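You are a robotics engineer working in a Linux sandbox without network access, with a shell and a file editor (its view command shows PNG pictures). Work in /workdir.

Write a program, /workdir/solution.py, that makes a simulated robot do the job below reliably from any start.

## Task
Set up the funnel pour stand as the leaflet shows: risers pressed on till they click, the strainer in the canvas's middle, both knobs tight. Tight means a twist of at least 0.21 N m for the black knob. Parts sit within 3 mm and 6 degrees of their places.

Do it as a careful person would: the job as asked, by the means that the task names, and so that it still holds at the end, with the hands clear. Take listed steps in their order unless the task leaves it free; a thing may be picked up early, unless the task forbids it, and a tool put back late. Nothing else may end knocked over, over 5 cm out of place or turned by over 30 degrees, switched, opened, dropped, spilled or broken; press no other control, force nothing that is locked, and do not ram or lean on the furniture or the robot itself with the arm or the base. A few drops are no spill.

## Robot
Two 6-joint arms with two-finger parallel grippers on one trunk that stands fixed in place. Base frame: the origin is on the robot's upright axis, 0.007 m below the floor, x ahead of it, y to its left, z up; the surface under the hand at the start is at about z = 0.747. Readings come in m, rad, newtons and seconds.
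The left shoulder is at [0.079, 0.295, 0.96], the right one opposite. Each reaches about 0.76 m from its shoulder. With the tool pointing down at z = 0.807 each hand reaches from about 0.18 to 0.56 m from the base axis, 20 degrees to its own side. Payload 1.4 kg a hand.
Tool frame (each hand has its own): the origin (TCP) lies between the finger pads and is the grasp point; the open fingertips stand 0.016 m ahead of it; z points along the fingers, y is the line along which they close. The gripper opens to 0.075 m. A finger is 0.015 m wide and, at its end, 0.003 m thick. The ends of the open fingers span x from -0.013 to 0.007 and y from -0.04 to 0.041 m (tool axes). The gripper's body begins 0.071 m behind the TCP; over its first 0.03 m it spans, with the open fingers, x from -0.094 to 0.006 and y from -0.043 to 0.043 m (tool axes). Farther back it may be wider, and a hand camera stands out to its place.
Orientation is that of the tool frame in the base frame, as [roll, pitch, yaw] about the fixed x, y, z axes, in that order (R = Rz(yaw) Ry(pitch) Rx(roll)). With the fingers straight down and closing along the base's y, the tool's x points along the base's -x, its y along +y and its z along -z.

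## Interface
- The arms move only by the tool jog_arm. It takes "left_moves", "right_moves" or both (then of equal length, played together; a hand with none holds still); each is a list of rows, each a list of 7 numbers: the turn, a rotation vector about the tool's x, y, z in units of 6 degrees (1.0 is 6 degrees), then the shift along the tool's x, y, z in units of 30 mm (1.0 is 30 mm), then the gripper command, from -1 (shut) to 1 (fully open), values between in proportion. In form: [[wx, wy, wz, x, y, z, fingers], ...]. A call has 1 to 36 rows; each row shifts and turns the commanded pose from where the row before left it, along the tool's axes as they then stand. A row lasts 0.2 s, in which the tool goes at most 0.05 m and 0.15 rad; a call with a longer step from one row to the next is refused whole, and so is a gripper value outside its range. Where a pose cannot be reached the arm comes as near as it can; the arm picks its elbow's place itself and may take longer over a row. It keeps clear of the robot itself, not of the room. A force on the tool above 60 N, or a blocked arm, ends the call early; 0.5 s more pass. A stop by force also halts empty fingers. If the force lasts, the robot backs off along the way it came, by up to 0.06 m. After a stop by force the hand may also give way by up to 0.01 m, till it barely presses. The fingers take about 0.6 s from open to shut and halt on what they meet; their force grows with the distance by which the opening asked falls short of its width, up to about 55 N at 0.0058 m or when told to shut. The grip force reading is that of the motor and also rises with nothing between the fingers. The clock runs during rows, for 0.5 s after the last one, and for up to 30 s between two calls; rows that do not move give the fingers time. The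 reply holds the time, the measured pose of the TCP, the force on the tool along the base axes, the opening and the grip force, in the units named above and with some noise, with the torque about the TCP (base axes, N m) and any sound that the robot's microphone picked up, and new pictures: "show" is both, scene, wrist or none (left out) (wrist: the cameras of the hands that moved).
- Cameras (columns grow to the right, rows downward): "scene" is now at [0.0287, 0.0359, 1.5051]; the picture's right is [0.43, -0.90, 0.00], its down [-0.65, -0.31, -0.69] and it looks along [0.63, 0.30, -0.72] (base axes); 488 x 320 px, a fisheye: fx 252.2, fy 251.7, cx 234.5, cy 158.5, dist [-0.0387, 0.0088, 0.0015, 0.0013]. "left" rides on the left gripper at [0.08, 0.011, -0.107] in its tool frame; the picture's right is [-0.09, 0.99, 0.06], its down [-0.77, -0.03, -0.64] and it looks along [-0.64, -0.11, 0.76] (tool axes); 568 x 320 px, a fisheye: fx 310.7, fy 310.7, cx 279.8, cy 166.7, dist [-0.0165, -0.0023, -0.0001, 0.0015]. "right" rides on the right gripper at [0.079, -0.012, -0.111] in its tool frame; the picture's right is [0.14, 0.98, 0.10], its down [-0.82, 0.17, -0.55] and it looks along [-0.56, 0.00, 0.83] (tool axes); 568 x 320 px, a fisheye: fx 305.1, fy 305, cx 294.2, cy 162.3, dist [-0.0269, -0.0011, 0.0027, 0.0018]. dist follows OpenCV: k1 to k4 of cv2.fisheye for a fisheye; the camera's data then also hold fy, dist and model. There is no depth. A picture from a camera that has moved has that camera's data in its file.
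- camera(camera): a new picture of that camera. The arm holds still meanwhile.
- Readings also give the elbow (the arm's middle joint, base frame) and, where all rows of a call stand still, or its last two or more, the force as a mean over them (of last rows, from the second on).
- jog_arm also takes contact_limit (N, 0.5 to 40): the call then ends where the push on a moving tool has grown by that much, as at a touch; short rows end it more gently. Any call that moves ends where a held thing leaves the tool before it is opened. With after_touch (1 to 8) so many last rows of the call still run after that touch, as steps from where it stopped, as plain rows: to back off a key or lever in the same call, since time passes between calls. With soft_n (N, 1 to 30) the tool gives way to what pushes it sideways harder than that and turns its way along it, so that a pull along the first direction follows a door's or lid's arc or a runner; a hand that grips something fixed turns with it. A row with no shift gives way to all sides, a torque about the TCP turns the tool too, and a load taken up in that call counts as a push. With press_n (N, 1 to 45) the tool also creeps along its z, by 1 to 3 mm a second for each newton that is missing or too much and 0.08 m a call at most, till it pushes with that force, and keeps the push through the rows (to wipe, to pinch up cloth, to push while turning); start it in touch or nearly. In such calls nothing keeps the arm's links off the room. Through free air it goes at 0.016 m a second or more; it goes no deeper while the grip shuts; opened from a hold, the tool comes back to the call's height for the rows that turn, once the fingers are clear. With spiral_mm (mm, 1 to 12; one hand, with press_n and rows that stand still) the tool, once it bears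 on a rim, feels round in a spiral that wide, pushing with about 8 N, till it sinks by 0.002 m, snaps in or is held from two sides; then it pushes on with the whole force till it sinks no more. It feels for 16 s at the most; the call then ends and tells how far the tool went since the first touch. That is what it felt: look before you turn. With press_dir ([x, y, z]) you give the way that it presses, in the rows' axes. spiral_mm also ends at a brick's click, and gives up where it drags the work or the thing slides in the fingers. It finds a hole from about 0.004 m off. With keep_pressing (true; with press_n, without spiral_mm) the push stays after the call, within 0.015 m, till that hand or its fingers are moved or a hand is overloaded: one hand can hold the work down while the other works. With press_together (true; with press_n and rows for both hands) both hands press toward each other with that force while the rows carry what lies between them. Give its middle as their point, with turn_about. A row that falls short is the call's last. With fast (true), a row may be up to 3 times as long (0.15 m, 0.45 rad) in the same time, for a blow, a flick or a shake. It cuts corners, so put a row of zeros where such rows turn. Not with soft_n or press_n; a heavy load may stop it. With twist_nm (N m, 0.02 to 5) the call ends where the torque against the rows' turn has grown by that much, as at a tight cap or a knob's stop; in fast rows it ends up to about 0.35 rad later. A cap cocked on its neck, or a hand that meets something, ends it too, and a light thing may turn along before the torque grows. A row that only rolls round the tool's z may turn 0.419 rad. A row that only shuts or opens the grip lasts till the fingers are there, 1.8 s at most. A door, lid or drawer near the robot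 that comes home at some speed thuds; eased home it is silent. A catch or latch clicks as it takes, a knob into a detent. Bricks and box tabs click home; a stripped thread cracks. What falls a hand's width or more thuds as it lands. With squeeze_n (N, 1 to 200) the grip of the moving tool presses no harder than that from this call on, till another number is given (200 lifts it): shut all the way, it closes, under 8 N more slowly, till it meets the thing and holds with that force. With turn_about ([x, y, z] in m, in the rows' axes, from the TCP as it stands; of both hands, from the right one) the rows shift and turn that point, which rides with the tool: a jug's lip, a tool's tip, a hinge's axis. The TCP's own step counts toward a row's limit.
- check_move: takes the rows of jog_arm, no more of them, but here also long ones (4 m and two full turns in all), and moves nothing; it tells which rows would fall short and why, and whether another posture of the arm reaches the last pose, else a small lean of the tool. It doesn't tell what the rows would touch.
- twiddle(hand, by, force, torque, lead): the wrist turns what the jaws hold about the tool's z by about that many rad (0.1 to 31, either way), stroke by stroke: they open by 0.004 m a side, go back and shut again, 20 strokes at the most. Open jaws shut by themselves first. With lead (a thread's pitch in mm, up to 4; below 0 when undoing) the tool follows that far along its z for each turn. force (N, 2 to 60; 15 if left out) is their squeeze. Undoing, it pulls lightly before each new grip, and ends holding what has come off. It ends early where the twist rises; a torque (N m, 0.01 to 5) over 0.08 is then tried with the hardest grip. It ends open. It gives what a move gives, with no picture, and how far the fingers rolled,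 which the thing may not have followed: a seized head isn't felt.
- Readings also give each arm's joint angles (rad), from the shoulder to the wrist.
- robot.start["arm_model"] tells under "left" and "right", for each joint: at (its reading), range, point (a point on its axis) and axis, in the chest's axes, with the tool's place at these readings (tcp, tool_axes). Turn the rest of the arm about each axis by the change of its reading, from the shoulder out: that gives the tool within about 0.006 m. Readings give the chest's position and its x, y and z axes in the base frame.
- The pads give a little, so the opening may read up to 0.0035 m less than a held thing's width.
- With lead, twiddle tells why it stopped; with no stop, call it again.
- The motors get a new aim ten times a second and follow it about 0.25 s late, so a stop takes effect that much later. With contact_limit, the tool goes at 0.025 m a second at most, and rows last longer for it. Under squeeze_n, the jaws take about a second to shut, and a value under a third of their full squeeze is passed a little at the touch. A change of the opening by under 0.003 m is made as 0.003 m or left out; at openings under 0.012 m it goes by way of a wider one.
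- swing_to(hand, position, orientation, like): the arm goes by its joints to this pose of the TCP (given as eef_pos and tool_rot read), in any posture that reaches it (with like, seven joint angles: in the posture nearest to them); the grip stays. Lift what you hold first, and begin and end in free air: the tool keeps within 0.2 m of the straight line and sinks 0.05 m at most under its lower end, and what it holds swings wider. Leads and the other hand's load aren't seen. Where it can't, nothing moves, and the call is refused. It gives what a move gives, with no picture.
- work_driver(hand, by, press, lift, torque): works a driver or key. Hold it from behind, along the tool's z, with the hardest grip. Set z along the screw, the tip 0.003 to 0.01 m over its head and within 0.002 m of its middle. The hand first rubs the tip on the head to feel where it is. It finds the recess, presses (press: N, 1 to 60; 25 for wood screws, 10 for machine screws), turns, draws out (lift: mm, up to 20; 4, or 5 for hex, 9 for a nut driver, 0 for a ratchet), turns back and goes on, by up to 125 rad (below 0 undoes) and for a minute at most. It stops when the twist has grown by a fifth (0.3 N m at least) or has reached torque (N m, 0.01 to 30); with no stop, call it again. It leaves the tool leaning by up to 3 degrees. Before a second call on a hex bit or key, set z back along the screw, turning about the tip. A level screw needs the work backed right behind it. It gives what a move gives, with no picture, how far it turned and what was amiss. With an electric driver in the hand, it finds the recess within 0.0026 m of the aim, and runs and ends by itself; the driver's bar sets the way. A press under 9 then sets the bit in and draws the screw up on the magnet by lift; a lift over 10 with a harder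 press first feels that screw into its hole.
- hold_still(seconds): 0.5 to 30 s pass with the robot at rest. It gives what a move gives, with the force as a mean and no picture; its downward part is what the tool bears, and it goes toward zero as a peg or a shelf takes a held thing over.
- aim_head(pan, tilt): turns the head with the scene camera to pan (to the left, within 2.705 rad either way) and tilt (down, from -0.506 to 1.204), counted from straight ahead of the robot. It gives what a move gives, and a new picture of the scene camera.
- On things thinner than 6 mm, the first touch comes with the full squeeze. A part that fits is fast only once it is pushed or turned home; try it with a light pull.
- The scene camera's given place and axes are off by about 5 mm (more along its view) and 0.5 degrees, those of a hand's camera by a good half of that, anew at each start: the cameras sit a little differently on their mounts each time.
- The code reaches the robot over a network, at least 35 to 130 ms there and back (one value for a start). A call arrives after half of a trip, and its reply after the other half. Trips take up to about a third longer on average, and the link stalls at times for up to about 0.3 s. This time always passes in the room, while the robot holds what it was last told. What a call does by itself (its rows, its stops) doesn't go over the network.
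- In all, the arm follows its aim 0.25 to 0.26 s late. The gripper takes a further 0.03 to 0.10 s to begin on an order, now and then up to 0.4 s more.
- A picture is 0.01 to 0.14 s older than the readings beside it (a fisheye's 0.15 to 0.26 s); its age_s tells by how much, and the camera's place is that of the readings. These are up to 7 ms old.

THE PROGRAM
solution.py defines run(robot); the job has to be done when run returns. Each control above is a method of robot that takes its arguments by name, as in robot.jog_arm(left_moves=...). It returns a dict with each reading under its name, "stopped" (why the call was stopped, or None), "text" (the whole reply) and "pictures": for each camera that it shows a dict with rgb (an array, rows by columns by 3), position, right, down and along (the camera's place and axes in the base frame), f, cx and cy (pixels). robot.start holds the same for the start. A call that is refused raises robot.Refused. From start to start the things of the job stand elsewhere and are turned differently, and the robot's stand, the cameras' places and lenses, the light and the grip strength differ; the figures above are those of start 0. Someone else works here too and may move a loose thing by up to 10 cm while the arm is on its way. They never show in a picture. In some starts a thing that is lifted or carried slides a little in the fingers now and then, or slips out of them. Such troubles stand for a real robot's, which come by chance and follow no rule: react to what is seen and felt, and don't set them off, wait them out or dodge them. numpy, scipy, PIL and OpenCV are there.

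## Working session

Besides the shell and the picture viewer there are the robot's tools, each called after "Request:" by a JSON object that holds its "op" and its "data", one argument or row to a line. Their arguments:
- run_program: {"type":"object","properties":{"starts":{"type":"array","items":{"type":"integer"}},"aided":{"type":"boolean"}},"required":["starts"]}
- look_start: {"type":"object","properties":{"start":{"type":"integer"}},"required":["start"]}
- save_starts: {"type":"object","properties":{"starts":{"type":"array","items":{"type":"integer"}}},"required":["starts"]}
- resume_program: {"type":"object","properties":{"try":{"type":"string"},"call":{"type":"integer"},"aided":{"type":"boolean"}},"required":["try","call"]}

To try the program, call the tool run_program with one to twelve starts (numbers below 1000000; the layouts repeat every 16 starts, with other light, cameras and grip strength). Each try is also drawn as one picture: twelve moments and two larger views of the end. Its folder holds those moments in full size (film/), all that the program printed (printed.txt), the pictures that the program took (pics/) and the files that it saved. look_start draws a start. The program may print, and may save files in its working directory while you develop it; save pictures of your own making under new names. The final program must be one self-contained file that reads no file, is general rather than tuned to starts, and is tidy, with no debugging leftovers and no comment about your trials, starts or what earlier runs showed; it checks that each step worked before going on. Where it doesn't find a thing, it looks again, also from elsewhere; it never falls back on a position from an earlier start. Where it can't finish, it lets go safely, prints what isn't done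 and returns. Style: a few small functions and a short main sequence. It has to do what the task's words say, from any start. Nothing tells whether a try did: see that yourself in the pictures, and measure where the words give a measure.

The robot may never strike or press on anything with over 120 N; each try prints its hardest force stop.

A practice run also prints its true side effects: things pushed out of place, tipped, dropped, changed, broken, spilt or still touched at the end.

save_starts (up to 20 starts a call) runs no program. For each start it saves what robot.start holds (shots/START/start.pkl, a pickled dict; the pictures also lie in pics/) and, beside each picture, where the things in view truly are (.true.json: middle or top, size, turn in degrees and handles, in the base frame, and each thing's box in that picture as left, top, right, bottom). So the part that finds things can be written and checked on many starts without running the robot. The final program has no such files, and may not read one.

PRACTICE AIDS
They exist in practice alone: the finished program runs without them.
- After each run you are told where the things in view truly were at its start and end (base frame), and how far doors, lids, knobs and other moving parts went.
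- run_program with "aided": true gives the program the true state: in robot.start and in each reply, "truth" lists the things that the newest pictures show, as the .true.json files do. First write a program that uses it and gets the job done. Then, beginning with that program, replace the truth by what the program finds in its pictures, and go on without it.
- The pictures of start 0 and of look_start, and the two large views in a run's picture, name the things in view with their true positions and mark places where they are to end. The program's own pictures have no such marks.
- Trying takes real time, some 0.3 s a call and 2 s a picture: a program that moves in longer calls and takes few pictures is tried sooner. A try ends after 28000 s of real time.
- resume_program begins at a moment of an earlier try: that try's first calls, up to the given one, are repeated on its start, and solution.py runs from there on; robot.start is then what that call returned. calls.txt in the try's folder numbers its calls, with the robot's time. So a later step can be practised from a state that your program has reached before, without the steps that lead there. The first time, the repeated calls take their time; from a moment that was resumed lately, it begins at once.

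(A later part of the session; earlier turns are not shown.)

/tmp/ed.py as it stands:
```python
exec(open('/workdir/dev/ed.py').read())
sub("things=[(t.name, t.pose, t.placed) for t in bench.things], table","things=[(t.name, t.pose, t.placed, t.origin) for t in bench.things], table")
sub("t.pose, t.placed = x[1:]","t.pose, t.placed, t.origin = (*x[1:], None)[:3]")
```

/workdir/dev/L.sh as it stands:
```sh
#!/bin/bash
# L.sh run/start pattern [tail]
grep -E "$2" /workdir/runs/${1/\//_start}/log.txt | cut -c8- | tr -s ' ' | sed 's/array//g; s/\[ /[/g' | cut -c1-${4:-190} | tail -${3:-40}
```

```bash
cd /workdir && cat src/g_hands.py
```

```text
# ---------------------------------------------------------------- taking, carrying and letting go

TOO_LOW = 8 * MM  # a part that sinks so far below its seat has missed it
STANDING = [0.01, 0.01, 0.004, 0.008, 0.008, 0.03]  # how far the stand may differ from where it was last seen


def refit(arm, thing, reach):
    view = arm.look()
    view.others = arm.bench.cover(thing)
    pose, score = track(view, thing.kind.shape, thing.pose, RESTING, reach)
    log("refit", thing.name, score, gap(thing.pose, pose) * 1000)
    if score < FOUND - 0.025 * min(arm.bench.setbacks + (reach < 20), 3):
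        raise Trouble("the %s isn't where it was seen" % thing.name)
    thing.pose = stud_first(view, thing, pose)
    if thing.pose is not pose:
        raise Trouble("the post lies the other way round")
    return view


def feel_table(arm, thing, approach, view):
    """Touches the table beside a thing, and moves the thing's pose along the line of sight onto that level."""
    shape = thing.kind.shape
    arm.touch(thing.pose @ approach, 0.02)
    rise = finger_outline(arm.opening).bottom(arm.tool) - shape.bottom(thing.pose)
    log("table", rise * 1000, (finger_outline(arm.opening).bottom(arm.tool) - arm.bench.table) * 1000)
    sight = view.pose[:3, 3] - thing.centre
    thing.pose = fit([view], shape, shift(rise * sight / sight[2]) @ thing.pose, np.multiply(RESTING, [1, 1, 0.1, 0.5, 0.5, 1]))[0]


def pick(arm, thing, grip, grasp):
    """Closes in on a thing by sight, grips it and lifts it."""
    kind, bottom = thing.kind, thing.kind.shape.bottom(thing.pose)
    thing.pose, thing.perched = nearest(thing.pose @ kind.turns, grasp @ inv(grip)), False
    approach, arm.opening = inv(thing.pose) @ grasp, min(kind.width(grip) + kind.spare, OPEN)
    arm.bench.use(arm).travel(arm.joints(grasp @ shift(-BACK * Z)), thing)
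    for reach, steps in (40, (0.034, 0.028)), (12, (0.018, 0.01)):
        view = refit(arm, thing, reach)
        for back in steps:
            arm.move(thing.pose @ approach @ shift(-back * Z))
    if finger_outline(arm.opening).bottom(grasp) - 7 * MM < bottom < arm.bench.table + 0.01 and grasp[2, 0] > -0.65 and kind is not BRIDGE:
        feel_table(arm, thing, approach, view)
    arm.settle(thing.pose @ approach)
    miss = gap(UPRIGHT, inv(arm.tool) @ thing.pose @ approach)
    log("at grasp", miss * 1000)
    if norm(miss[:3]) > 0.016:
        raise Trouble("the hand doesn't get to the %s" % thing.name)
    arm.grip(0, kind.squeeze)
    log("gripped", kind.width(grip), arm.width)
    if not (0.01 if thing.badly_held else kind.width(grip) - 0.007) < arm.width < kind.width(grip) + kind.spare - 0.009:
        raise Trouble("the fingers missed the %s" % thing.name)
    arm.held, arm.hold = thing, nudged(UPRIGHT, miss * [1, 0, 1, 0, 1, 0]) @ inv(grip)
    thing.origin = arm.tool @ arm.hold
    arm.move(shift(LIFT * Z) @ thing.pose @ approach)


def rake(bench, thing):
    """Draws a thing that no grip reaches nearer, with the shut fingertips laid over its far edge."""
    def drawn(tools):
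        tips = tools @ shift(0.016 * Z)
        tips[..., :3, :3] = turn(0.15 * np.cross(Z, out))[:3, :3] @ tips[..., :3, :3]
        return shift(-0.045 * out) @ tips @ shift(-0.016 * Z)

    arm, half = bench.arms[int(thing.centre[1] > 0)], thing.kind.shape.half
    out = arm.outward(thing.centre)
    reaches = np.concatenate([frame(out, np.cross(Z, out), Z, k * half[0] * out + 0.8 * half[2] * Z) @ RAKES for k in (1.5, 1.1, 0.5)])
    tools = shift(thing.centre) @ reaches
    stops = tools, shift(0.03 * Z) @ tools, drawn(tools), shift(LIFT * Z) @ drawn(tools)
    cost = np.repeat([0, 5, 15], len(RAKES)) + 5 * tools[:, 2, 2] + sum(arm.effort(T, 0, thing) for T in stops)
    best = reaches[cost.argmin()]
    log("rake", cost.min(), cost.argmin() // len(RAKES), best[:3, 2], best[:3, 0], arm.joints(shift(thing.centre) @ best))
    if not np.isfinite(cost.min()):
        raise Trouble("no hand reaches the %s" % thing.name)
    arm.opening = 0.03
    bench.use(arm).travel(arm.joints(shift(thing.centre + 0.03 * Z) @ best), thing)
    refit(arm, thing, 40)
    arm.grip(0, 10)
    arm.settle(shift(thing.centre + 0.012 * Z) @ best, 2 * NEAR)
    arm.touch(shift(thing.centre) @ best, half[2])
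    arm.move(drawn(arm.tool), 0.006)
    arm.move(shift(LIFT * Z) @ arm.tool)
    thing.pose = shift(-0.035 * out) @ thing.pose
    log("raked", rel(thing))


def let_go(arm):
    """Takes the load off the arm, opens a little and draws back."""
    arm.push(arm.q)
    thing, arm.held = arm.held, None
    thing.pose = arm.tool @ arm.hold
    arm.grip(arm.width + 0.014)
    arm.move(arm.tool @ shift(-BACK * Z))


def set_down(arm, pose):
    arm.bench.use(arm).travel(arm.joints(shift(LIFT * Z) @ pose @ inv(arm.hold)))
    arm.look()
    arm.move(shift(0.012 * Z) @ pose @ inv(arm.hold))
    arm.touch(pose @ inv(arm.hold), 0.02)
    let_go(arm)


def find_stand(bench, view, wide):
    """The pan's pose in a hand's picture, going by all that is placed on it, and a score."""
    last, view.others = bench.pan.pose, bench.cover(*bench.placed)
    level = shift(*last[:2, 3], bench.table if wide else last[2, 3]) @ heading(last)
    pose, score = track(view, bench.stand(), level, STANDING, 12, (0.014 * wide, 0.014 * wide, 0, 0, 0, 0))
    log("anchor", score, gap(level, pose) * 1000)
    return pose, score


def watch(arm):
    """Brings the other hand's camera to where it sees the held part across the holding hand's line of sight."""
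    def penalty(sights):
        alongside, swivel_hidden = (sights @ own) ** 4, np.maximum(0.55 - abs(sights @ arm.tool[:3, 1]), 0) ** 2
        return 8 * alongside * (thing.kind is not CANVAS) + 25 * swivel_hidden * (thing.kind is POST)

    thing, helper, view = arm.held, arm.other, arm.other.view
    shape, foot = thing.kind.shape, apply(thing.pose, thing.kind.foot)
    own = unit(foot - apply(arm.tool, arm.mount[:3, 3]))
    q, cost = helper.outlooks(thing.centre - 0.02 * Z, 0.24 + 0.5 * shape.radius, 0.7, penalty)
    apart = clearance(helper.balls(q, OPEN), arm.body, 0.1).min(axis=1) > 0.06 + 0.015 * (arm.bench.setbacks % 2)
    q, cost = np.vstack([q[apart][:80], helper.parked]), np.r_[cost[apart][:80], 100]
    points = apply(thing.pose, shape.points[::1 + len(shape.points) // 40])
    for i, tool in enumerate(helper.frames(q)[2]):
        view.pose, view.blockers, view.others = tool @ helper.mount, hand_blockers(tool, OPEN) + arm.body, arm.bench.cover(thing)
        cost[i] += 8 * np.average(~view.shows(points), weights=1 / (0.03 + norm(points - foot, axis=1)))
    log("watch", len(q), cost.argmin(), cost.min(), cost[0], unit(foot - apply(helper.frames(q[cost.argmin()])[2], helper.mount[:3, 3])) @ arm.tool[:3, 1])
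    helper.opening = OPEN
    helper.travel(q[min(np.argsort(cost)[:8], key=lambda i: cost[i] + 3 * helper.way_to(q[i])[0])])


def swivelled(hold, angle):
    return shift(0.01 * Z) @ spin(Y, angle) @ shift(-0.01 * Z) @ hold


def find_held(arm, view, swivel):
    """The pose and score of the held part in the other hand's picture; it may have swivelled in the fingers by so many degrees."""
    view.others = arm.bench.cover(arm.held)
    slack = (np.kron(np.eye(2), arm.tool[:3, :3]) * [0.005, 0.005, 0.005, 0.012, 0.03, 0.012]).T
    fits = [(*track(view, arm.held.kind.shape, arm.tool @ swivelled(arm.hold, degrees * DEG), slack, 14), degrees)
            for degrees in range(-swivel, swivel + 1, 3)]
    return best_of((pose, score - 0.003 * min(abs(degrees), 9)) for pose, score, degrees in fits)


def sight(arm, wide=False):
    """Finds how the held part stands to the stand. One camera leaves the depth open, so both hands' lines of sight are crossed.

    Tells whether the other hand saw the part."""
    def cross_in(view, pan, part, doubt):
        place, eye = apply(inv(pan), np.array([apply(part, kind.foot), view.pose[:3, 3]]))
        places.append(place)
        weights.append(inv(np.eye(3) + 50 * np.outer(unit(place - eye), unit(place - eye)) + pan[:3, :3].T @ doubt @ pan[:3, :3]))
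        foot = np.linalg.solve(sum(weights), sum(w @ p for w, p in zip(weights, places)))
        bench.move(bench.pan, shift(apply(arm.tool @ arm.hold, kind.foot)) @ bearing @ shift(-foot))
        log("   cross", place * 1000, unit(place - eye), (foot - place) @ weights[-1] @ (foot - place) * 1e6, rel(arm.held))

    bench, kind, axes, places, weights = arm.bench, arm.held.kind, arm.tool[:3, :3], [], []
    view = arm.other.look()
    pan, found = find_stand(bench, view, wide)
    part, score = find_held(arm, view, kind.swivel)
    if score < FOUND < found:
        part, score = find_held(arm, view, 5 * kind.swivel)
    log("side", score, gap(arm.hold, inv(arm.tool) @ part) * 1000)
    if min(found, score) > FOUND:
        arm.hold = swivelled(arm.hold, rotvec(heading(pan) @ inv(pan) @ part @ inv(arm.held.pose)) @ axes[:, 1])
        bearing = heading(arm.tool @ arm.hold @ inv(part) @ pan)
        cross_in(view, pan, part, 0 * axes)
    crossed, slip = bool(places), gap(arm.hold, inv(arm.tool) @ part) * [1, 0, 1, 0, 0, 0]
    view = arm.look(nudged(arm.hold, slip)) if crossed and norm(slip) > 0.01 else arm.look()
    pan, found = find_stand(bench, view, wide and not crossed)
    if found > FOUND:
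        bearing = bearing if crossed else heading(pan)
        cross_in(view, pan, arm.held.pose, (kind is CANVAS) * axes * [30, 0, 30] @ axes.T)
    if not places:
        raise Trouble("the stand isn't where it was seen")
    return crossed


def over(arm, seat, height=0.0):
    """The tool's pose that has the held part at a height over a seat on the stand."""
    return arm.bench.pan.pose @ shift(height * Z) @ seat @ inv(arm.hold)


def off_seat(arm, seat):
    foot = shift(arm.held.kind.foot)
    return gap(seat @ foot, inv(arm.bench.pan.pose) @ arm.tool @ arm.hold @ foot)


def line_up(arm, seat, height):
    """Brings the held part to a height over its seat, steering by sight."""
    arm.travel(arm.joints(over(arm, seat, height + 0.015)))
    watch(arm)
    for attempt in range(5):
        sight(arm, attempt == 0)
        miss = off_seat(arm, seat)
        log("line", miss * 1000)
        if attempt and norm(miss[:2]) < 0.002 + attempt * MM and miss[2] < height + 0.008:
            return
        arm.settle(over(arm, seat, height), NEAR * [1.5, 1.5, 2, 0.7, 0.7, 1])
    raise Trouble("the %s doesn't get over its place" % arm.held.name)


def tap(arm, seat, offset=(0, 0, 0)):
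    """Lowers the held part toward its seat. Returns the height at which it bears."""
    arm.touch(shift(offset) @ over(arm, seat), TOO_LOW)
    log("felt", np.multiply(offset, 1000), off_seat(arm, seat) * 1000, rel(arm.held))
    return off_seat(arm, seat)[2]


def is_seated(bench, thing, seat):
    """Looks whether a part that was let go sits in its place; if it sits close by, notes where."""
    seat = nearest(seat @ thing.kind.turns, inv(bench.pan.pose) @ thing.pose)
    shape, thing.pose, thing.placed = thing.kind.detail, bench.pan.pose @ seat, False
    for choice in range(3):
        view = bench.look_at(thing.centre, 0.18 + 0.7 * shape.radius, choice)
        pan, found = find_stand(bench, view, True)
        if found < FOUND:
            continue
        bench.move(bench.pan, pan)
        view.others, place = bench.cover(thing), pan @ seat
        exact = fit([view], shape, place, [0.4 * MM] * 3 + [0.003] * 3, widths=(2, 1.3))[1]
        pose, score = track(view, shape, place, [0.01, 0.01, 0.002, 0.02, 0.02, 0.002 if thing.kind.sides == ROUND else 0.1], 20)
        worst = norm(apply(pose, shape.corners) - apply(place, shape.corners), axis=1).max()
        log("check", thing.name, exact, score, worst * 1000, gap(place, pose) * 1000, rel(thing))
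        if score > FOUND and (norm(gap(place, pose)[:2]) > 1.8 * MM if thing.kind is STRAINER else worst > 6 * MM and score > exact + 0.1):
            thing.pose, thing.perched = pose, True
            return False
        if score > FOUND:
            return True
    return False
```

```bash
cd /workdir && cat src/h_steps.py src/i_main.py; cat dev/build.sh dev/check.py
```

```text
# ---------------------------------------------------------------- the leaflet's steps

TAPS = MM * np.vstack([np.zeros((2, 3)), ring(1.7, 0, sides=6)[[0, 3, 5, 2, 4, 1]], ring(3.2, 0, sides=8)[np.arange(8) * 3 % 8]])
CANVAS_SEAT, STUD_TIP, PITCH = 38.5 * MM, 6 * MM, 1.25 * MM
NOTCH, TIGHT = np.pi / 16, 0.29  # a knob is turned notch by notch (rad) till its twist has grown by so much (N m)


def feel_in(arm, seat, rim, taps=TAPS):
    """Lowers the held part onto its seat; as long as it stays up on the rim, lifts it and tries again close by.

    It passes the rim on the shoulder's own arc, which it keeps to however that joint jerks."""
    for count, offset in enumerate(taps):
        mouth, arc = shift(offset) @ over(arm, seat, rim), arm.levers(arm.q, apply(arm.hold, arm.held.kind.foot))[1, :3]
        arm.settle(shift(7 * MM * arc / arc[2]) @ mouth, NEAR * [1, 1, 1.3, 1.5, 1.5, 1])
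        if arm.touch(mouth, 2 * MM, arc / arc[2]) < -2 * MM and (tap(arm, seat, offset) > 0.25 * rim or arm.held.kind is FUNNEL):
            sight(arm)
        log("tapped", np.multiply(offset, 1000), off_seat(arm, seat) * 1000, rel(arm.held))
        height = off_seat(arm, seat)[2]
        if -TOO_LOW < height < min(0.6 * rim, 0.01 + 0.004 * count) or arm.bench.clicked:
            return
        arm.move(shift((0.008 + max(rim - height, 0)) * Z) @ arm.tool)
        sight(arm)
    raise Trouble("the %s doesn't go in" % arm.held.name)


def take_by_nub(arm, pose):
    """Moves the fingers up a riser that stands on its peg, till their tips bear on its shoulder."""
    arm.grip(0.044)
    arm.hold = shift(np.array([3, 0, 16]) * MM - apply(arm.hold, 0.03 * Z)) @ arm.hold
    tool = pose @ inv(arm.hold)
    arm.settle(shift(0.01 * Z) @ tool, NEAR * [1.5, 1.5, 1.3, 1, 1, 3])
    arm.grip(0.022)
    height = arm.touch(tool, 0.01)
    arm.grip(0)
    log("nub", height * 1000, arm.width, rel(arm.held))


def press_riser(arm, seat):
    """Sets the riser on its peg and pushes ever harder till it clicks. For more than the pads would bear, it is taken by its nub."""
    bench = arm.bench
    try:
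        line_up(arm, seat, 0.018)
        feel_in(arm, seat, 0.0097)
    except Trouble:
        if not bench.clicked:
            raise
    pose = bench.use(arm).held.pose
    for attempt, forces in enumerate([(6, 12, 20, 28), (14, 28, 34, 40, 45, 50), (28, 40, 45, 50, 54)]):
        if attempt:
            take_by_nub(arm, pose)
        base = arm.q
        for force in *forces, 0:
            with suppress(Trouble):  # a hard push may be reported as a blocked arm
                arm.push(base, force * (not bench.clicked))
            log("push", force, off_seat(arm, seat) * 1000, arm.reply[arm.name + "_wrist_force"], arm.width)
            if bench.clicked:
                return


def lay_canvas(arm, seat):
    """The hand can't lie flat so low. It hooks the far side behind the risers' nubs, sinks with a loose grip and draws the fingers off."""
    def tilted(tilt, pull=0.0):
        return nearest(shift(CANVAS_SEAT * Z) @ CANVAS.turns, seat) @ shift((0.055 - pull) * X) @ spin(Y, tilt) @ shift(-0.052 * X)

    def ease(goal, pace):
        if arm.width > 0.008:
            with suppress(Trouble):  # the canvas is meant to leave the fingers
                arm.move(goal, pace)
            log("hooked", rel(arm.held), arm.width, gap(arm.tool, goal)[:3] * 1000, gap(P, STATE.get('P', UPRIGHT))[:2] * 1000)

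    dip, last = angle(seat[:3, 2], Z), 8 * DEG
    line_up(arm, tilted(dip), 0.016)
    arm.settle(over(arm, tilted(dip)), 1.5 * NEAR)
    log("down", rel(arm.held))
    arm.grip(0, 3)
    start, (hooked, free) = arm.tool, (over(arm, tilted(last, pull) @ prised(dip - last), -0.003) for pull in (0.01, 0.045))
    P = STATE.get('P', UPRIGHT)
    for part in 0.33, 0.67, 1:
        ease(nudged(start, part * gap(start, hooked)), 0.005)
    for _ in range(4):
        if arm.tool[2, 3] > hooked[2, 3] + 6 * MM:
            ease(shift(gap(hooked, arm.tool)[:3] * [0.7, 0.7, 0]) @ hooked, 0.005)
    for _ in range(2):
        ease(free, 0.01)
    if arm.width > 0.008:
        arm.grip(0, CANVAS.squeeze)
        raise Trouble("the canvas doesn't leave the fingers")
    arm.hold = inv(arm.tool) @ arm.bench.pan.pose @ tilted(0, 0.003)


def stand_strainer(arm, seat):
    line_up(arm, seat, 0.009)
    for attempt in range(6):
        arm.settle(over(arm, seat, 4 * MM))
        arm.settle(over(arm, seat, 0.5 * MM), NEAR * [1, 1, 0.5, 1, 1, 2])
        sight(arm)
        log("set", off_seat(arm, seat) * 1000, rel(arm.held))
        if norm(off_seat(arm, seat)[:3] * [1, 1, 0.5]) < (1.1 + 0.2 * attempt) * MM:
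            return


def stand_post(arm, seat):
    """The post goes in leaning, one corner first; drawn into the socket's corner, it is set upright."""
    def foot(lean, slide, height):
        tipped = shift((0.01 + slide) * corner) @ turn(lean * DEG * unit(np.cross(Z, corner))) @ shift(-0.01 * corner)
        return over(arm, seat @ tipped, height)

    for reach, corner in zip((3, 4.5, 6, 6), sorted(box(1, 1, 0)[::2], key=lambda corner: -arm.hold[2, :3] @ corner)):
        line_up(arm, seat, 0.036)
        arm.settle(foot(8, -reach * MM, 0.034), NEAR * 1.6)
        height = arm.touch(foot(8, -reach * MM, 0), -0.015)
        log("corner", corner, height * 1000, rel(arm.held))
        for lean, slide, sink in (8, 0, 2), (8, reach, 3), (4, reach, 4), (0, reach - 1, 6), (0, 0, 9):
            arm.move(foot(lean, slide * MM, height - sink * MM), 0.004)
        if tap(arm, seat) < 0.012:
            return
        arm.move(over(arm, seat, 0.045))
    raise Trouble("the post doesn't go in")


def lay_bridge(arm, seat):
    """The end by the hand goes on first. Held loosely, the other end is swung to and fro till it drops on its stud."""
    def swung(rise, swing=0, along=0):
        ends = spin(Z, swing / (2 * SPAN)) @ spin(Y, -rise / (2 * SPAN))
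        return seat @ shift(BRIDGE.foot + along * MM * X) @ ends @ shift(-BRIDGE.foot)

    for height in 3 * MM, -MM, MM, -MM:
        line_up(arm, swung(20), 0.024)
        feel_in(arm, swung(20), 0.016)
        sight(arm)
        for alongs, swing in ((0,), 6), ((2, -2), 9):
            arm.settle(over(arm, swung(12), 3 * MM), NEAR * [1, 1, 1, 0.6, 0.6, 0.4])
            arm.grip(0, 2)
            for along, aside in [*itertools.product(alongs, (0, swing, -swing)), (0, 0)]:
                arm.move(over(arm, swung(0, aside, along), height - abs(along) * MM), 0.003)
            arm.grip(0)
            seen = sight(arm)
            ends = apply(inv(arm.bench.pan.pose @ seat) @ arm.held.pose, np.outer([1, -1], BRIDGE.foot))
            log("swung", ends.ravel() * 1000, rel(arm.held))
            if seen and abs(ends[:, 2]).max() < 0.009:
                return
        arm.move(shift(0.03 * Z) @ arm.tool, 0.005)
    raise Trouble("the bridge doesn't go on")


def takes_bridge_along(arm, seat):
    """Tries the held knob with a light pull: on its thread it lifts the bridge's end."""
    bench, low, (bridge,) = arm.bench, arm.tool, arm.bench.named("bridge")
    view = arm.look()
    view.others = bench.cover(bridge)
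    before = track(view, BRIDGE.shape, bridge.pose, [0.005, 0.005, 0.001, 0.008, 0.008, 0.03], 10)[0]
    arm.settle(shift(0.012 * Z) @ low, NEAR * [3, 3, 1.3, 2, 2, 3])
    view = arm.look()
    view.others, rise = bench.cover(bridge), arm.tool[2, 3] - low[2, 3]
    way = bench.pan.pose[:3, 0] * np.sign(seat[0, 3])
    lifted = nudged(before, rise * np.r_[Z / 2, np.cross(way, Z) / (2 * SPAN * MM)])
    stayed, came = (fit([view], BRIDGE.shape, pose, [0.5 * MM] * 3 + [0.003] * 3, widths=(2.5, 1.3))[1] for pose in (before, lifted))
    log("pull", rise * 1000, stayed, came, rel(arm.held), rel(bridge))
    return came > stayed or rise < 5 * MM


def stroke_arc(arm, knob, seat):
    """The knob's poses, notch by notch, along the longest stroke that the arm has room for."""
    circle = seat @ spin(Z, -NOTCH * np.arange(48))
    cost = arm.effort(over(arm, circle), 0.055, knob) + strain(arm.joints(over(arm, circle, 0.03)))
    return circle[min((slice(first, first + count + 1) for first in range(0, 32, 2) for count in (4, 8, 12)),
                      key=lambda part: cost[part].max() - 4 * np.log(part.stop - part.start))]


def wind(arm, arc, enough=np.inf):
    """Turns a threaded knob down stroke by stroke, for so many turns or till it is tight; toward the thread's end it feels the twist at each notch.

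    The knob is tight when the twist has ended a stroke, and is there again at once in a new grip."""
    knob, higher, twists, stiff = arm.held, 1.5 * MM, arm.held.twists, False
    for _ in range(300 // (len(arc) - 1)):
        level = higher + max(STUD_TIP - MM - PITCH * knob.wound, 0)
        with suppress(Trouble):
            arm.grip(0.055)
            back = arc[norm(arc - inv(arm.bench.pan.pose) @ knob.pose, axis=(1, 2)).argmin()::-1]
            arm.follow(arm.joints(over(arm, back, level + MM)))
            arm.relax()
            arm.settle(over(arm, arc[0], level), NEAR * [2, 2, 1.2, 2, 2, 3])
            arm.grip(0, KNOB.squeeze)
            if not 0.025 < arm.width < 0.0335:  # the fingers have slid off its top, or have the bridge
                higher = np.clip(higher + 2 * MM * np.sign(arm.width - 0.03), -6 * MM, 8 * MM)
                log("  regrip", arm.width, rel(arm.held))
                continue
            notches, retry = 4 if knob.wound < 3.5 else 1, stiff
            for count, path in enumerate(arm.joints(over(arm, arc[1:], level)).reshape(-1, notches, 6)):
                twists.append(arm.follow(path, 0.012)[arm.name + "_moment"][2])
                knob.wound += notches * NOTCH / (2 * np.pi)
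                stiff = twists[-1] > np.median(twists) + TIGHT
                if stiff:
                    break
            log("  stroke", count, twists[-4:], arm.width, rel(arm.held))
            if stiff and retry and count < 2 or knob.wound > enough:
                log("tight" if stiff else "started", knob.wound, np.median(twists), twists[-6:], rel(arm.held))
                return
    let_go(arm)
    raise Failure("a knob doesn't get tight")


def screw_knob(arm, seat):
    """Starts the knob on its thread. The first one is left loose, so that the frame still gives; the second is tightened."""
    bench, arc = arm.bench, stroke_arc(arm, arm.held, seat)
    log("arc", len(arc))
    for count, offset in enumerate(TAPS[1:]):
        if count % 3 == 0:
            line_up(arm, arc[0], STUD_TIP + 0.008)
        bench.use(arm).settle(shift(offset) @ over(arm, arc[0], STUD_TIP + 5 * MM))
        height = tap(arm, arc[0], offset)
        arm.follow(arm.joints(shift(offset) @ over(arm, arc[1:], height - MM)))
        if takes_bridge_along(arm, seat):
            with suppress(Trouble):
                arm.settle(over(arm, arc[-1], STUD_TIP - MM), 2 * NEAR)
            wind(arm, arc, np.inf if bench.loose_knob else 0.7)
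            bench.loose_knob = bench.loose_knob or (arm, arm.held, arm.hold, seat, bench.pan.pose[2, 3])
            return
    raise Trouble("the knob doesn't catch its thread")


def tighten_first_knob(bench):
    """Goes back to the knob that was left loose, with the hand and the hold that started it."""
    arm, knob, hold, seat, level = bench.loose_knob
    bench.move(bench.pan, shift((level - bench.pan.pose[2, 3]) * Z) @ bench.pan.pose)
    arm.hold, arm.opening = hold, 0.055
    arc = stroke_arc(arm, knob, seat)
    bench.use(arm).travel(arm.joints(over(arm, arc[0], 0.035)))
    for reach, height in (40, 0.02), (12, STUD_TIP):
        view, place = arm.look(), bench.pan.pose @ shift((STUD_TIP - 2 * MM) * Z) @ seat
        view.others = []
        pose, score = track(view, KNOB.shape, place, [0.01, 0.01, 0.0005, 0.01, 0.01, 0.2], reach)
        log("return", score, gap(place, pose) * 1000, rel(knob))
        if score < FOUND:
            raise Trouble("the knob isn't where it was left")
        bench.move(bench.pan, shift(gap(place, pose)[:3]) @ bench.pan.pose)
        arm.settle(over(arm, arc[0], height), 2 * NEAR)
    knob.pose, arm.held = arm.tool @ hold, knob
    wind(arm, arc)
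    bench.loose_knob = None
    let_go(arm)
    knob.pose = bench.pan.pose @ seat


def straighten_frame(arm):
    """The frame has play in its sockets. The hand draws it upright by the part that it holds, while the other hand watches."""
    bench, (bridge,) = arm.bench, arm.bench.named("bridge")
    for _ in range(4):
        arm.push(arm.q)
        view = arm.other.look()
        view.others = bench.cover(bench.pan)
        pan, found = track(view, PAN.shape, bench.pan.pose, RESTING, 12)
        view.others, upright = bench.cover(bridge), pan @ inv(bench.pan.pose) @ bridge.pose
        pose, score = track(view, BRIDGE.shape, upright, [0.004, 0.004, 0.0003, 0.001, 0.001, 0.004], 12)
        sway = gap(upright, pose)[:3] @ pan[:3, 1]
        log("sway", found, score, sway * 1000, rel(bridge), rel(arm.held))
        if min(found, score) < FOUND or not MM < abs(sway) < 7 * MM:
            return
        arm.settle(shift(-sway.clip(-2 * MM, 2 * MM) * pan[:3, 1]) @ arm.tool, NEAR * [0.7, 0.7, 1, 1, 1, 1])


def hang_funnel(arm, seat):
    line_up(arm, seat, 0.045)
    feel_in(arm, seat, 0.0295, 2.5 * TAPS)
    straighten_frame(arm)


# Each step: the part, its seats in the pan's frame (mm; the orange stripe is at -y) and how it goes on.
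STEPS = [("riser", box(PEG, PEG, (PAN_FLOOR, PAN_FLOOR))[::2], press_riser),
         ("canvas", [(0, 0, 38.5)], lay_canvas),
         ("strainer", [(0, 0, 55.5)], stand_strainer),
         ("post", [(SPAN, 0, PAN_FLOOR), (-SPAN, 0, PAN_FLOOR)], stand_post),
         ("bridge", [(0, 0, 134.5)], lay_bridge),
         ("knob", [(SPAN, 0, 144.5), (-SPAN, 0, 144.5)], screw_knob),
         ("purple funnel", [(-56, 0, 115)], hang_funnel),
         ("white funnel", [(0, 0, 115)], hang_funnel),
         ("teal funnel", [(56, 0, 115)], hang_funnel)]


# ---------------------------------------------------------------- the job

def bring(bench, thing, seat):
    """Gets a thing into a hand that can take it to its seat. Returns that arm and the seat, turned to suit it."""
    for passes in range(7):
        if not bench.holder:
            if not (thing.perched or locate(bench, thing, sure=FOUND if passes else SURE)):
                raise Trouble("the %s isn't to be found" % thing.name)
            thing.badly_held = awkwardness(bench, thing) > 20
            if thing.centre[0] > 0.45 and awkwardness(bench, thing) > 45 and not len(pinches(bench, thing)):
                rake(bench, thing)
                continue
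            arm, grip, grasp, _, _ = plan(bench, thing, bench.pan.pose @ seat)
            pick(arm, thing, grip, grasp)
        bench.holder.look()
        arm, _, _, pose, last = plan(bench, thing, bench.pan.pose @ seat)
        if last:
            snap(bench, "holding " + thing.name)
            return arm, inv(bench.pan.pose) @ pose
        set_down(arm, pose)
    raise Trouble("no good hold on the %s" % thing.name)


def recover(bench, put_back):
    """After a setback: gets the hands clear and finds the stand anew."""
    for arm in bench.arms:
        if not arm.away:
            arm.relax()
            if arm.held and (arm.opening or arm.width < 0.008):
                arm.held.pose, arm.held = arm.tool @ arm.hold, None
            if not (arm.held or arm.opening):
                arm.grip(arm.width + 0.014)
            arm.move(shift(0.03 * Z) @ arm.tool if arm.held else arm.tool @ shift(-BACK * Z))
    if bench.holder and put_back:
        set_down(bench.holder, bench.holder.held.origin)
    survey_stand(bench)


def install(bench, name, seat, fasten):
    """Puts a part of that name on a seat, and starts over after each setback."""
    thing = bench.holder and bench.holder.held
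    for bench.setbacks in range(8):
        try:
            if bench.setbacks and not thing.perched:
                recover(bench, bench.setbacks % 2 == 0 and thing.kind is not CANVAS)
            if not (bench.holder or thing and thing.perched):
                thing = min((t for t in bench.named(name) if not t.placed), key=lambda t: awkwardness(bench, t))
            arm, turned = bring(bench, thing, seat)
            bench.clicked = False
            fasten(arm, turned)
            let_go(arm)
            if thing.kind is KNOB or thing.kind is RISER and bench.clicked or is_seated(bench, thing, seat):
                if thing.kind is RISER and not bench.clicked:
                    bench.doubts.append("a riser stands on its peg, but didn't click")
                thing.pose, thing.placed = nearest(bench.pan.pose @ seat @ thing.kind.turns, thing.pose), True
                log("DONE", name, rel(thing))
                snap(bench, name)
                return
        except (Trouble, bench.robot.Refused) as trouble:
            log("SETBACK", name, trouble)
    raise Trouble("the %s isn't in its place" % name)


def finish_knobs(bench):
    for bench.setbacks in range(5):
        with suppress(Trouble, bench.robot.Refused):
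            if bench.setbacks:
                log("SETBACK", "first knob")
                recover(bench, False)
            if bench.loose_knob:
                tighten_first_knob(bench)
            return
    raise Trouble("a knob isn't tight")


def run(robot):
    bench = unsnap(robot) if robot.start["clock"] > 5 else Bench(robot)
    STATE["bench"] = bench
    try:
        if not bench.pan.placed:
            take_stock(bench)
            snap(bench, "calibrated")
        for name, places, fasten in STEPS:
            for place in sorted(np.multiply(places, MM), key=lambda place: -apply(bench.pan.pose, place)[0]):
                if not any(t.placed and norm(apply(bench.pan.pose, place) - t.pose[:3, 3]) < 0.01 for t in bench.named(name)):
                    install(bench, name, shift(place), fasten)
            finish_knobs(bench)
        print("Not finished: %s." % "; ".join(bench.doubts) if bench.doubts else "The stand is set up.")
    except (Failure, robot.Refused) as failure:
        print("Not finished: %s. Not in place: %s." % (failure, ", ".join(t.name for t in bench.things if t.kind.grips is not None and not t.placed)))
        with suppress(Failure, robot.Refused):
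            recover(bench, True)
    with suppress(Failure, robot.Refused):
        bench.use(None)
#!/bin/bash
# build.sh eN [023/14:368 ...]
cd /workdir; cat src/[a-y]_*.py dev/hook.py dev/$1.py > solution.py; shift
python3 - "$@" >> solution.py <<'PY'
import sys,re
S=[]
for a in sys.argv[1:]:
    run,call=a.split(':');run='runs/'+run.replace('/','_start')
    clock=float(re.search(r'([\d.]+) #%s SNAP'%call,open(run+'/log.txt').read()).group(1))
    S.append((clock,int(call),open(f'{run}/snap{call}.pkl','rb').read()))
print('SNAPS =',S)
PY
python3 dev/check.py
import dis,builtins,time,types
t=time.time();c=compile(open('/workdir/solution.py').read(),'solution.py','exec');G={};exec(c,G)
def walk(c):
    for i in dis.get_instructions(c):
        if i.opname=='LOAD_GLOBAL' and i.argval not in G and not hasattr(builtins,i.argval): print('UNDEFINED',i.argval,'in',c.co_name)
    for k in c.co_consts:
        if isinstance(k,types.CodeType): walk(k)
walk(c);print('ok %.1fs'%(time.time()-t))
```

```bash
cd /workdir && cat dev/ed.py dev/hook.py dev/full.py; dev/L.sh 066/70 "SETBACK|refit riser|plan riser|locate riser|DONE riser" 80 200 | head -70
```

```text
import glob
def sub(old,new,count=1):
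    hits=[f for f in glob.glob('/workdir/src/*.py')+['/workdir/dev/hook.py'] if old in open(f).read()]
    assert len(hits)==1 and open(hits[0]).read().count(old)==count,(old,hits)
    s=open(hits[0]).read();open(hits[0],'w').write(s.replace(old,new))
def redef(head,new):
    """replaces the def/class starting with `head`"""
    hits=[f for f in glob.glob('/workdir/src/*.py')+['/workdir/dev/hook.py'] if '\n'+head in open(f).read()];assert len(hits)==1,(head,hits)
    L=open(hits[0]).read().split('\n');i=[k for k,l in enumerate(L) if l.startswith(head)];assert len(i)==1,(head,i);i=i[0]
    ind=len(head)-len(head.lstrip());j=i+1
    while j<len(L) and (not L[j].strip() or len(L[j])-len(L[j].lstrip())>ind): j+=1
    while not L[j-1].strip(): j-=1
    L[i:j]=new.strip('\n').split('\n') if new else [];open(hits[0],'w').write('\n'.join(L))

# ---- development hooks
import pickle, time, traceback
np.set_printoptions(precision=2, suppress=True, linewidth=220)
np.set_printoptions(precision=1)
LOG, LINES, STATE, ROOM = [], [], {}, {}
def log(*a):
    open('log.txt', 'a').write("%6.1f #%d " % (STATE.get('clock', 0), STATE.get('calls', 0)) + " ".join("%.3f" % x if isinstance(x, float) else str(x) for x in a) + "\n")
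class Spy:
    def __init__(s, robot): s.r = robot; s.start = robot.start; s.Refused = robot.Refused; s.see(robot.start)
    def see(s, r):
        STATE['clock'] = r.get('clock', STATE.get('clock', 0))
        if r.get('truth'):
            STATE['truth'] = r['truth']
            for t in r['truth']:
                if t['name'] == 'drip pan': STATE['P'] = true_pose(t, PAN)
    def __getattr__(s, n):
        def call(**k):
            STATE['calls'] = STATE.get('calls', 0) + 1
            if STATE['calls'] > STATE.get('cap', 1e9) or STATE['clock'] > STATE.get('until', 1e9): raise TimeoutError('cap')
            if LOG and 'things' in LOG[-1]: LOG[-1]['after'] = [(t.name, t.pose) for t in STATE['bench'].things]
            r = getattr(s.r, n)(**k); s.see(r)
            if LOG: pickle.dump(LOG.pop(), open('log.pkl', 'ab'))
            LOG.append(dict(n=n, k=k, r=r, i=STATE['calls']))
            if 'clock' in r:
                extra = [l for l in r['text'].split('\n') if not l.startswith(('clock', 'left_', 'right_', 'chest', 'head', 'left joints', 'right joints'))]
                extra = [l for l in extra if not ('so far' in l and l in LINES)]; LINES.extend(l for l in extra if 'so far' in l)
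                if extra: log('   >', n, ' | '.join(extra))
            return r
        return call
_look = Arm.look
def look(self, *hints):
    v = _look(self, *hints); b = STATE['bench'] = self.bench
    LOG[-1].update(pose=v.pose, tool=self.tool, width=self.width, q=self.q, aim=self.aim, mount=self.mount, table=b.table, things=[(t.name, t.pose) for t in b.things], tag=STATE.get('tag'), held=self.held and self.held.name, hold=self.hold)
    return v
Arm.look = look
def true_pose(t, kind):
    return shift(t['centre']) @ spin(Z, (t['yaw'] + (180 if kind is POST else 0)) * DEG) @ spin(Y, t['tilt'] * DEG) @ shift(-kind.shape.centre[2] * Z)
KINDS = {'drip pan': PAN, 'primed canvas': CANVAS, 'pink strainer': STRAINER, 'square post': POST, 'oak bridge': BRIDGE, 'purple funnel': FUNNEL, 'white funnel': FUNNEL, 'teal funnel': FUNNEL, 'yellow riser': RISER, 'black knob': KNOB, 'funnel stand': STAND}
def wrap(main):
    def run(robot):
        try: main(Spy(robot))
        except Exception: print(traceback.format_exc().split('\n')[-2][:100]); log(' / '.join(l.strip()[20:] for l in traceback.format_exc().split('\n') if 'File' in l), traceback.format_exc().split('\n')[-2])
        finally:
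            import resource
            log('cpu', int(time.process_time()), 'MB', resource.getrusage(0).ru_maxrss // 1000); pickle.dump(LOG.pop(), open('log.pkl', 'ab'))
    return run
PANS = [(.50,.19),(.45,-.01),(.59,.04),(.42,.065),(.54,-.02),(.45,.05),(.50,.25),(.56,-.06),(.54,-.10),(.56,.03),(.56,.045),(.40,.11),(.555,-.07),(.45,.03),(.46,.03),(.47,.08)]
YAWS = [-89,-84,88,-91,83,-83,-73,-79,-88,-74,-77,-87,-90,90,76,-97]
def layout(P):
    return int(np.argmin(norm(np.array(PANS) - P[:2, 3], axis=1) * 300 + abs(np.array(YAWS) - np.arctan2(P[1, 0], P[0, 0]) / DEG)))
def truly(thing):
    c = [true_pose(t, thing.kind) for t in STATE.get('truth', []) if thing.name in t['name']]
    return min(c, key=lambda T: norm(T[:3, 3] - thing.pose[:3, 3])) if c else None
def rel(thing):
    T = truly(thing)
    if T is None or 'P' not in STATE: return ''
    T = inv(STATE['P']) @ T
    b = STATE['bench']; c = thing.kind.shape.centre; B = inv(b.pan.pose) @ (b.holder.tool @ b.holder.hold if b.holder and b.holder.held is thing else thing.pose)
    return 'TRUE %s tilt %.0f yaw %.0f ERR %s' % ((apply(T, c) - c).round(4) * 1000, angle(T[:3, 2], Z) / DEG, np.arctan2(T[1, 0], T[0, 0]) / DEG, (apply(B, c) - apply(T, c)).round(4) * 1000)
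def snap(bench, tag):
    K = bench.loose_knob
    S = dict(loose=K and (bench.arms.index(K[0]), bench.things.index(K[1]), *K[2:], K[1].wound, K[1].twists), things=[(t.name, t.pose, t.placed, t.origin) for t in bench.things], table=bench.table, top=bench.top, P=STATE.get('P'), off=bench.head_error,
             arms=[dict({k: getattr(a, k) for k in ('error', 'aim', 'opening', 'hold', 'mount')}, held=a.held and bench.things.index(a.held)) for a in bench.arms])
    pickle.dump(S, open('snap%d.pkl' % (STATE['calls']), 'wb')); log('SNAP', tag)
def unsnap(robot):
    _, STATE['calls'], S = min(SNAPS, key=lambda s: abs(s[0] - robot.start['clock'])); S = pickle.loads(S)
    robot.start['pictures'] = {h: robot.camera(camera=h)['pictures'][h] for h in ('left', 'right')}
    STATE['bench'] = bench = Bench(robot); bench.things += [Thing('support', k, WOOD) for k in (REST, TRESTLE)]
    for t, x in zip(bench.things, S['things']): t.pose, t.placed, t.origin = (*x[1:], None)[:3]
    bench.table, bench.top, STATE['P'], bench.head_error = S['table'], S['top'], S['P'], S['off']
    for a, d in zip(bench.arms, S['arms']):
        a.__dict__.update(d); a.held = a.held and bench.things[a.held]; a.note(robot.start)
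    if S.get('loose'):
        a, t, *K, turns, twists = S['loose']; t = bench.things[t]; t.wound, t.twists = turns, twists; bench.loose_knob = (bench.arms[a], t, *K)
    return bench
STATE['until'] = 5600
run = wrap(run)
#130 locate riser 0.561 (([2.8, -0.6, 9.6]), ([0., -1., 0.]))
#130 plan riser take [0. inf] put [inf 0.] total 7.784 spot 13 arm 0 grip 11 0.453 [-0. 0.6 -0.8] [0.7 0.4 -0.6] [0.4 0. 0.8]
#133 refit riser 0.636 [-2.2 1.4 -8.2 4.7 0.1 -0.4]
#136 refit riser 0.672 [-0.1 0.6 -1.7 4.2 0.1 1.4]
#149 plan riser take [0. inf] put [inf 0.] total 6.834 spot 13 arm 0 grip 39 0.000 [0. 0.6 -0.8] [0.7 0.4 -0.6] [0.4 0. 0.8]
#166 locate riser 0.563 (([-2. , 0.5, 2.6]), ([-0., 0., 1.]))
#166 plan riser take [0. 0.] put [inf 0.] total 0.046 spot 0 arm 1 grip 18 0.000 [0. -0. -1.] [0. -0. -1.] [0.6 0.2 0.8]
#171 refit riser 0.622 [3.8 -3. -1.1 -5. -3.3 -25.6]
#174 refit riser 0.635 [0.2 -0.2 0.2 -3.6 -0.3 -30.2]
#181 plan riser take [inf 0.] put [inf 0.] total 0.038 spot 0 arm 1 grip 39 0.000 [0. -0. -1.] [0. 0. -1.] [0.6 0.2 0.8]
#238 DONE riser TRUE [42.3 42.5 8.5] tilt 0 yaw 176 ERR [-0.3 -0.5 -0. ]
#241 locate riser 0.560 (([2.8, 2.1, -0. ]), ([-1., 0., 0.]))
#241 plan riser take [0. 0.3] put [inf 0.] total 14.191 spot 3 arm 0 grip 38 0.000 [-0. -0. -1.] [0. 0. -1.] [0.4 0. 0.8]
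#246 refit riser 0.620 [-2.1 3.7 -5.6 0.1 1.3 16.9]
#249 refit riser 0.611 [-0.7 2. -0.8 -0.4 1.9 7.1]
#263 plan riser take [0. inf] put [inf 0.] total 14.191 spot 3 arm 0 grip 38 0.000 [0. 0. -1.] [0. 0. -1.] [0.4 0. 0.8]
#281 locate riser 0.621 (([1.4, -0.3, 7. ]), ([0.5, 0.9, -0. ]))
#281 plan riser take [0. 0.] put [inf 0.] total 8.193 spot 117 arm 1 grip 25 0.417 [-0.3 -0.5 -0.8] [0.3 0.5 -0.8] [0.4 0.1 0.8]
#286 refit riser 0.554 [-0.7 -5.5 1.3 -2.4 1.6 -12.1]
#289 refit riser 0.558 [0. 0. 0.2 -1.1 0.4 -6.5]
#305 plan riser take [inf 0.] put [inf 0.] total 7.759 spot 117 arm 1 grip 39 0.000 [-0.3 -0.5 -0.8] [0.3 0.5 -0.8] [0.4 0.1 0.8]
#321 locate riser 0.551 (([-0.2, -6. , -1.8]), ([0., 0., 1.]))
#321 plan riser take [0.1 0. ] put [inf 0.] total 0.000 spot 0 arm 1 grip 18 0.000 [-0. -0. -1.] [0. -0. -1.] [0.5 0.3 0.8]
#324 refit riser 0.600 [0.8 1.8 -1.9 -2.4 -0.6 1.8]
#327 refit riser 0.625 [0.1 -0.6 -0.2 -0.9 -2.6 -34.8]
#341 plan riser take [inf 0.] put [inf 0.] total 0.000 spot 0 arm 1 grip 18 0.000 [0. -0. -1.] [0. -0. -1.] [0.5 0.3 0.8]
#370 DONE riser TRUE [-41.5 42. 8.5] tilt 0 yaw -171 ERR [-0.5 0. -0. ]
#373 locate riser 0.613 (([-0.5, -2.2, -0. ]), ([0.9, -0.4, 0. ]))
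#373 plan riser take [0. 0.] put [20.6 0. ] total 8.066 spot 104 arm 0 grip 11 0.789 [-0.6 0.2 -0.8] [0.4 0.7 -0.6] [0.4 0.1 0.8]
#378 refit riser 0.628 [-2.3 2.7 -5.2 1.3 4.2 15.1]
#381 refit riser 0.670 [-0.3 -0.1 -0.6 0.8 2.6 3.5]
#396 plan riser take [0. inf] put [20.6 0. ] total 7.277 spot 104 arm 0 grip 11 0.000 [-0.6 0.2 -0.8] [0.4 0.7 -0.6] [0.4 0.1 0.8]
#413 locate riser 0.549 (([-1.5, -0.5, 2.1]), ([0., 0., 1.]))
#413 plan riser take [0. 0.] put [20.6 0. ] total 0.000 spot 0 arm 1 grip 18 0.000 [-0. -0. -1.] [0. -0. -1.] [0.5 0.2 0.8]
#419 refit riser 0.621 [3.3 -1.4 -1.8 -1.5 -3.1 3.6]
#422 refit riser 0.621 [-0.9 -1.7 0.8 -2.5 -2.4 6.4]
#429 plan riser take [inf 0.] put [20.6 0. ] total 0.000 spot 0 arm 1 grip 18 0.000 [0. -0. -1.] [0. -0. -1.] [0.5 0.2 0.8]
#476 DONE riser TRUE [41.5 -42. 8.5] tilt 0 yaw -163 ERR [0.5 -0. -0. ]
#479 locate riser 0.595 (([1.4, 0.2, 0. ]), ([-0.6, 0.8, -0. ]))
#479 plan riser take [10.1 inf] put [inf 0.] total 23.964 spot 16 arm 0 grip 38 10.081 [0.6 0.4 -0.7] [0.2 -0.1 -1. ] [0.3 -0. 0.8]
#484 refit riser 0.610 [-6.7 4.9 -5.4 -1. -0.8 -10. ]
#487 refit riser 0.000 [0. 0. 0. 0. 0. 0.]
#487 SETBACK riser the riser isn't where it was seen
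#495 locate riser 0.557 (([-4.4, -2.5, 5.4]), ([-0.6, 0.8, -0. ]))
#495 plan riser take [10.5 inf] put [inf 0.] total 24.375 spot 16 arm 0 grip 38 10.491 [0.6 0.4 -0.7] [0.2 -0.1 -1. ] [0.3 -0. 0.8]
#498 refit riser 0.000 [0. 0. 0. -0. 0. -0.]
#498 SETBACK riser the riser isn't where it was seen
#506 locate riser 0.554 (([0.5, -1.3, 0. ]), ([-0.6, 0.8, -0. ]))
#506 plan riser take [11.7 inf] put [inf 0.] total 25.632 spot 16 arm 0 grip 38 11.749 [0.6 0.4 -0.7] [0.2 -0.1 -1. ] [0.3 -0. 0.8]
#509 refit riser 0.218 [-3. 4.1 -0.3 -0.1 -0.1 5.1]
#509 SETBACK riser the riser isn't where it was seen
#517 locate riser 0.553 (([-0.6, 0.7, -0. ]), ([-0.6, 0.8, -0. ]))
#517 plan riser take [12.2 inf] put [inf 0.] total 26.077 spot 16 arm 0 grip 38 12.193 [0.6 0.4 -0.7] [0.2 -0.1 -1. ] [0.3 -0. 0.8]
#520 refit riser 0.011 [-0.4 -0.4 -0.5 -0. -0. 0.7]
#520 SETBACK riser the riser isn't where it was seen
#528 locate riser 0.525 (([0.4, -0.5, 0. ]), ([-0.6, 0.8, -0. ]))
#528 plan riser take [11.9 inf] put [inf 0.] total 25.816 spot 16 arm 0 grip 38 11.933 [0.6 0.4 -0.7] [0.2 -0.1 -1. ] [0.3 -0. 0.8]
#531 refit riser 0.006 [0.1 -0.1 0. 0. 0. -1.5]
#531 SETBACK riser the riser isn't where it was seen
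#539 locate riser 0.531 (([0.3, 0. , 0. ]), ([-0.6, 0.8, -0. ]))
#539 plan riser take [10.8 inf] put [inf 0.] total 24.656 spot 16 arm 0 grip 38 10.773 [0.6 0.4 -0.7] [0.2 -0.1 -1. ] [0.3 -0. 0.8]
#542 refit riser 0.206 [-2.7 4.1 -0.1 -0.1 -0.1 -6.5]
#542 SETBACK riser the riser isn't where it was seen
#550 locate riser 0.540 (([-0.8, 0.6, -0. ]), ([-0.6, 0.8, -0. ]))
#550 plan riser take [11.3 inf] put [inf 0.] total 25.217 spot 16 arm 0 grip 38 11.333 [0.4 0.3 -0.9] [0.2 -0.1 -1. ] [0.3 -0. 0.8]
#553 refit riser 0.593 [2.1 2.9 -5.8 -1.2 -1. -5.9]
#556 refit riser 0.646 [0.6 -0.5 -0.4 1.1 0.8 -11.3]
#583 plan riser take [0. inf] put [inf 0.] total 13.862 spot 16 arm 0 grip 39 0.000 [0.6 0.4 -0.7] [0.2 -0.1 -1. ] [0.3 -0. 0.8]
#600 locate riser 0.641 (([-6.4, -0.1, 5.9]), ([0.5, 0.9, -0. ]))
#600 plan riser take [1.7 0.4] put [inf 0.] total 7.770 spot 13 arm 1 grip 11 0.493 [-0.3 -0.5 -0.8] [0.7 0.4 -0.6] [0.4 0. 0.8]
```

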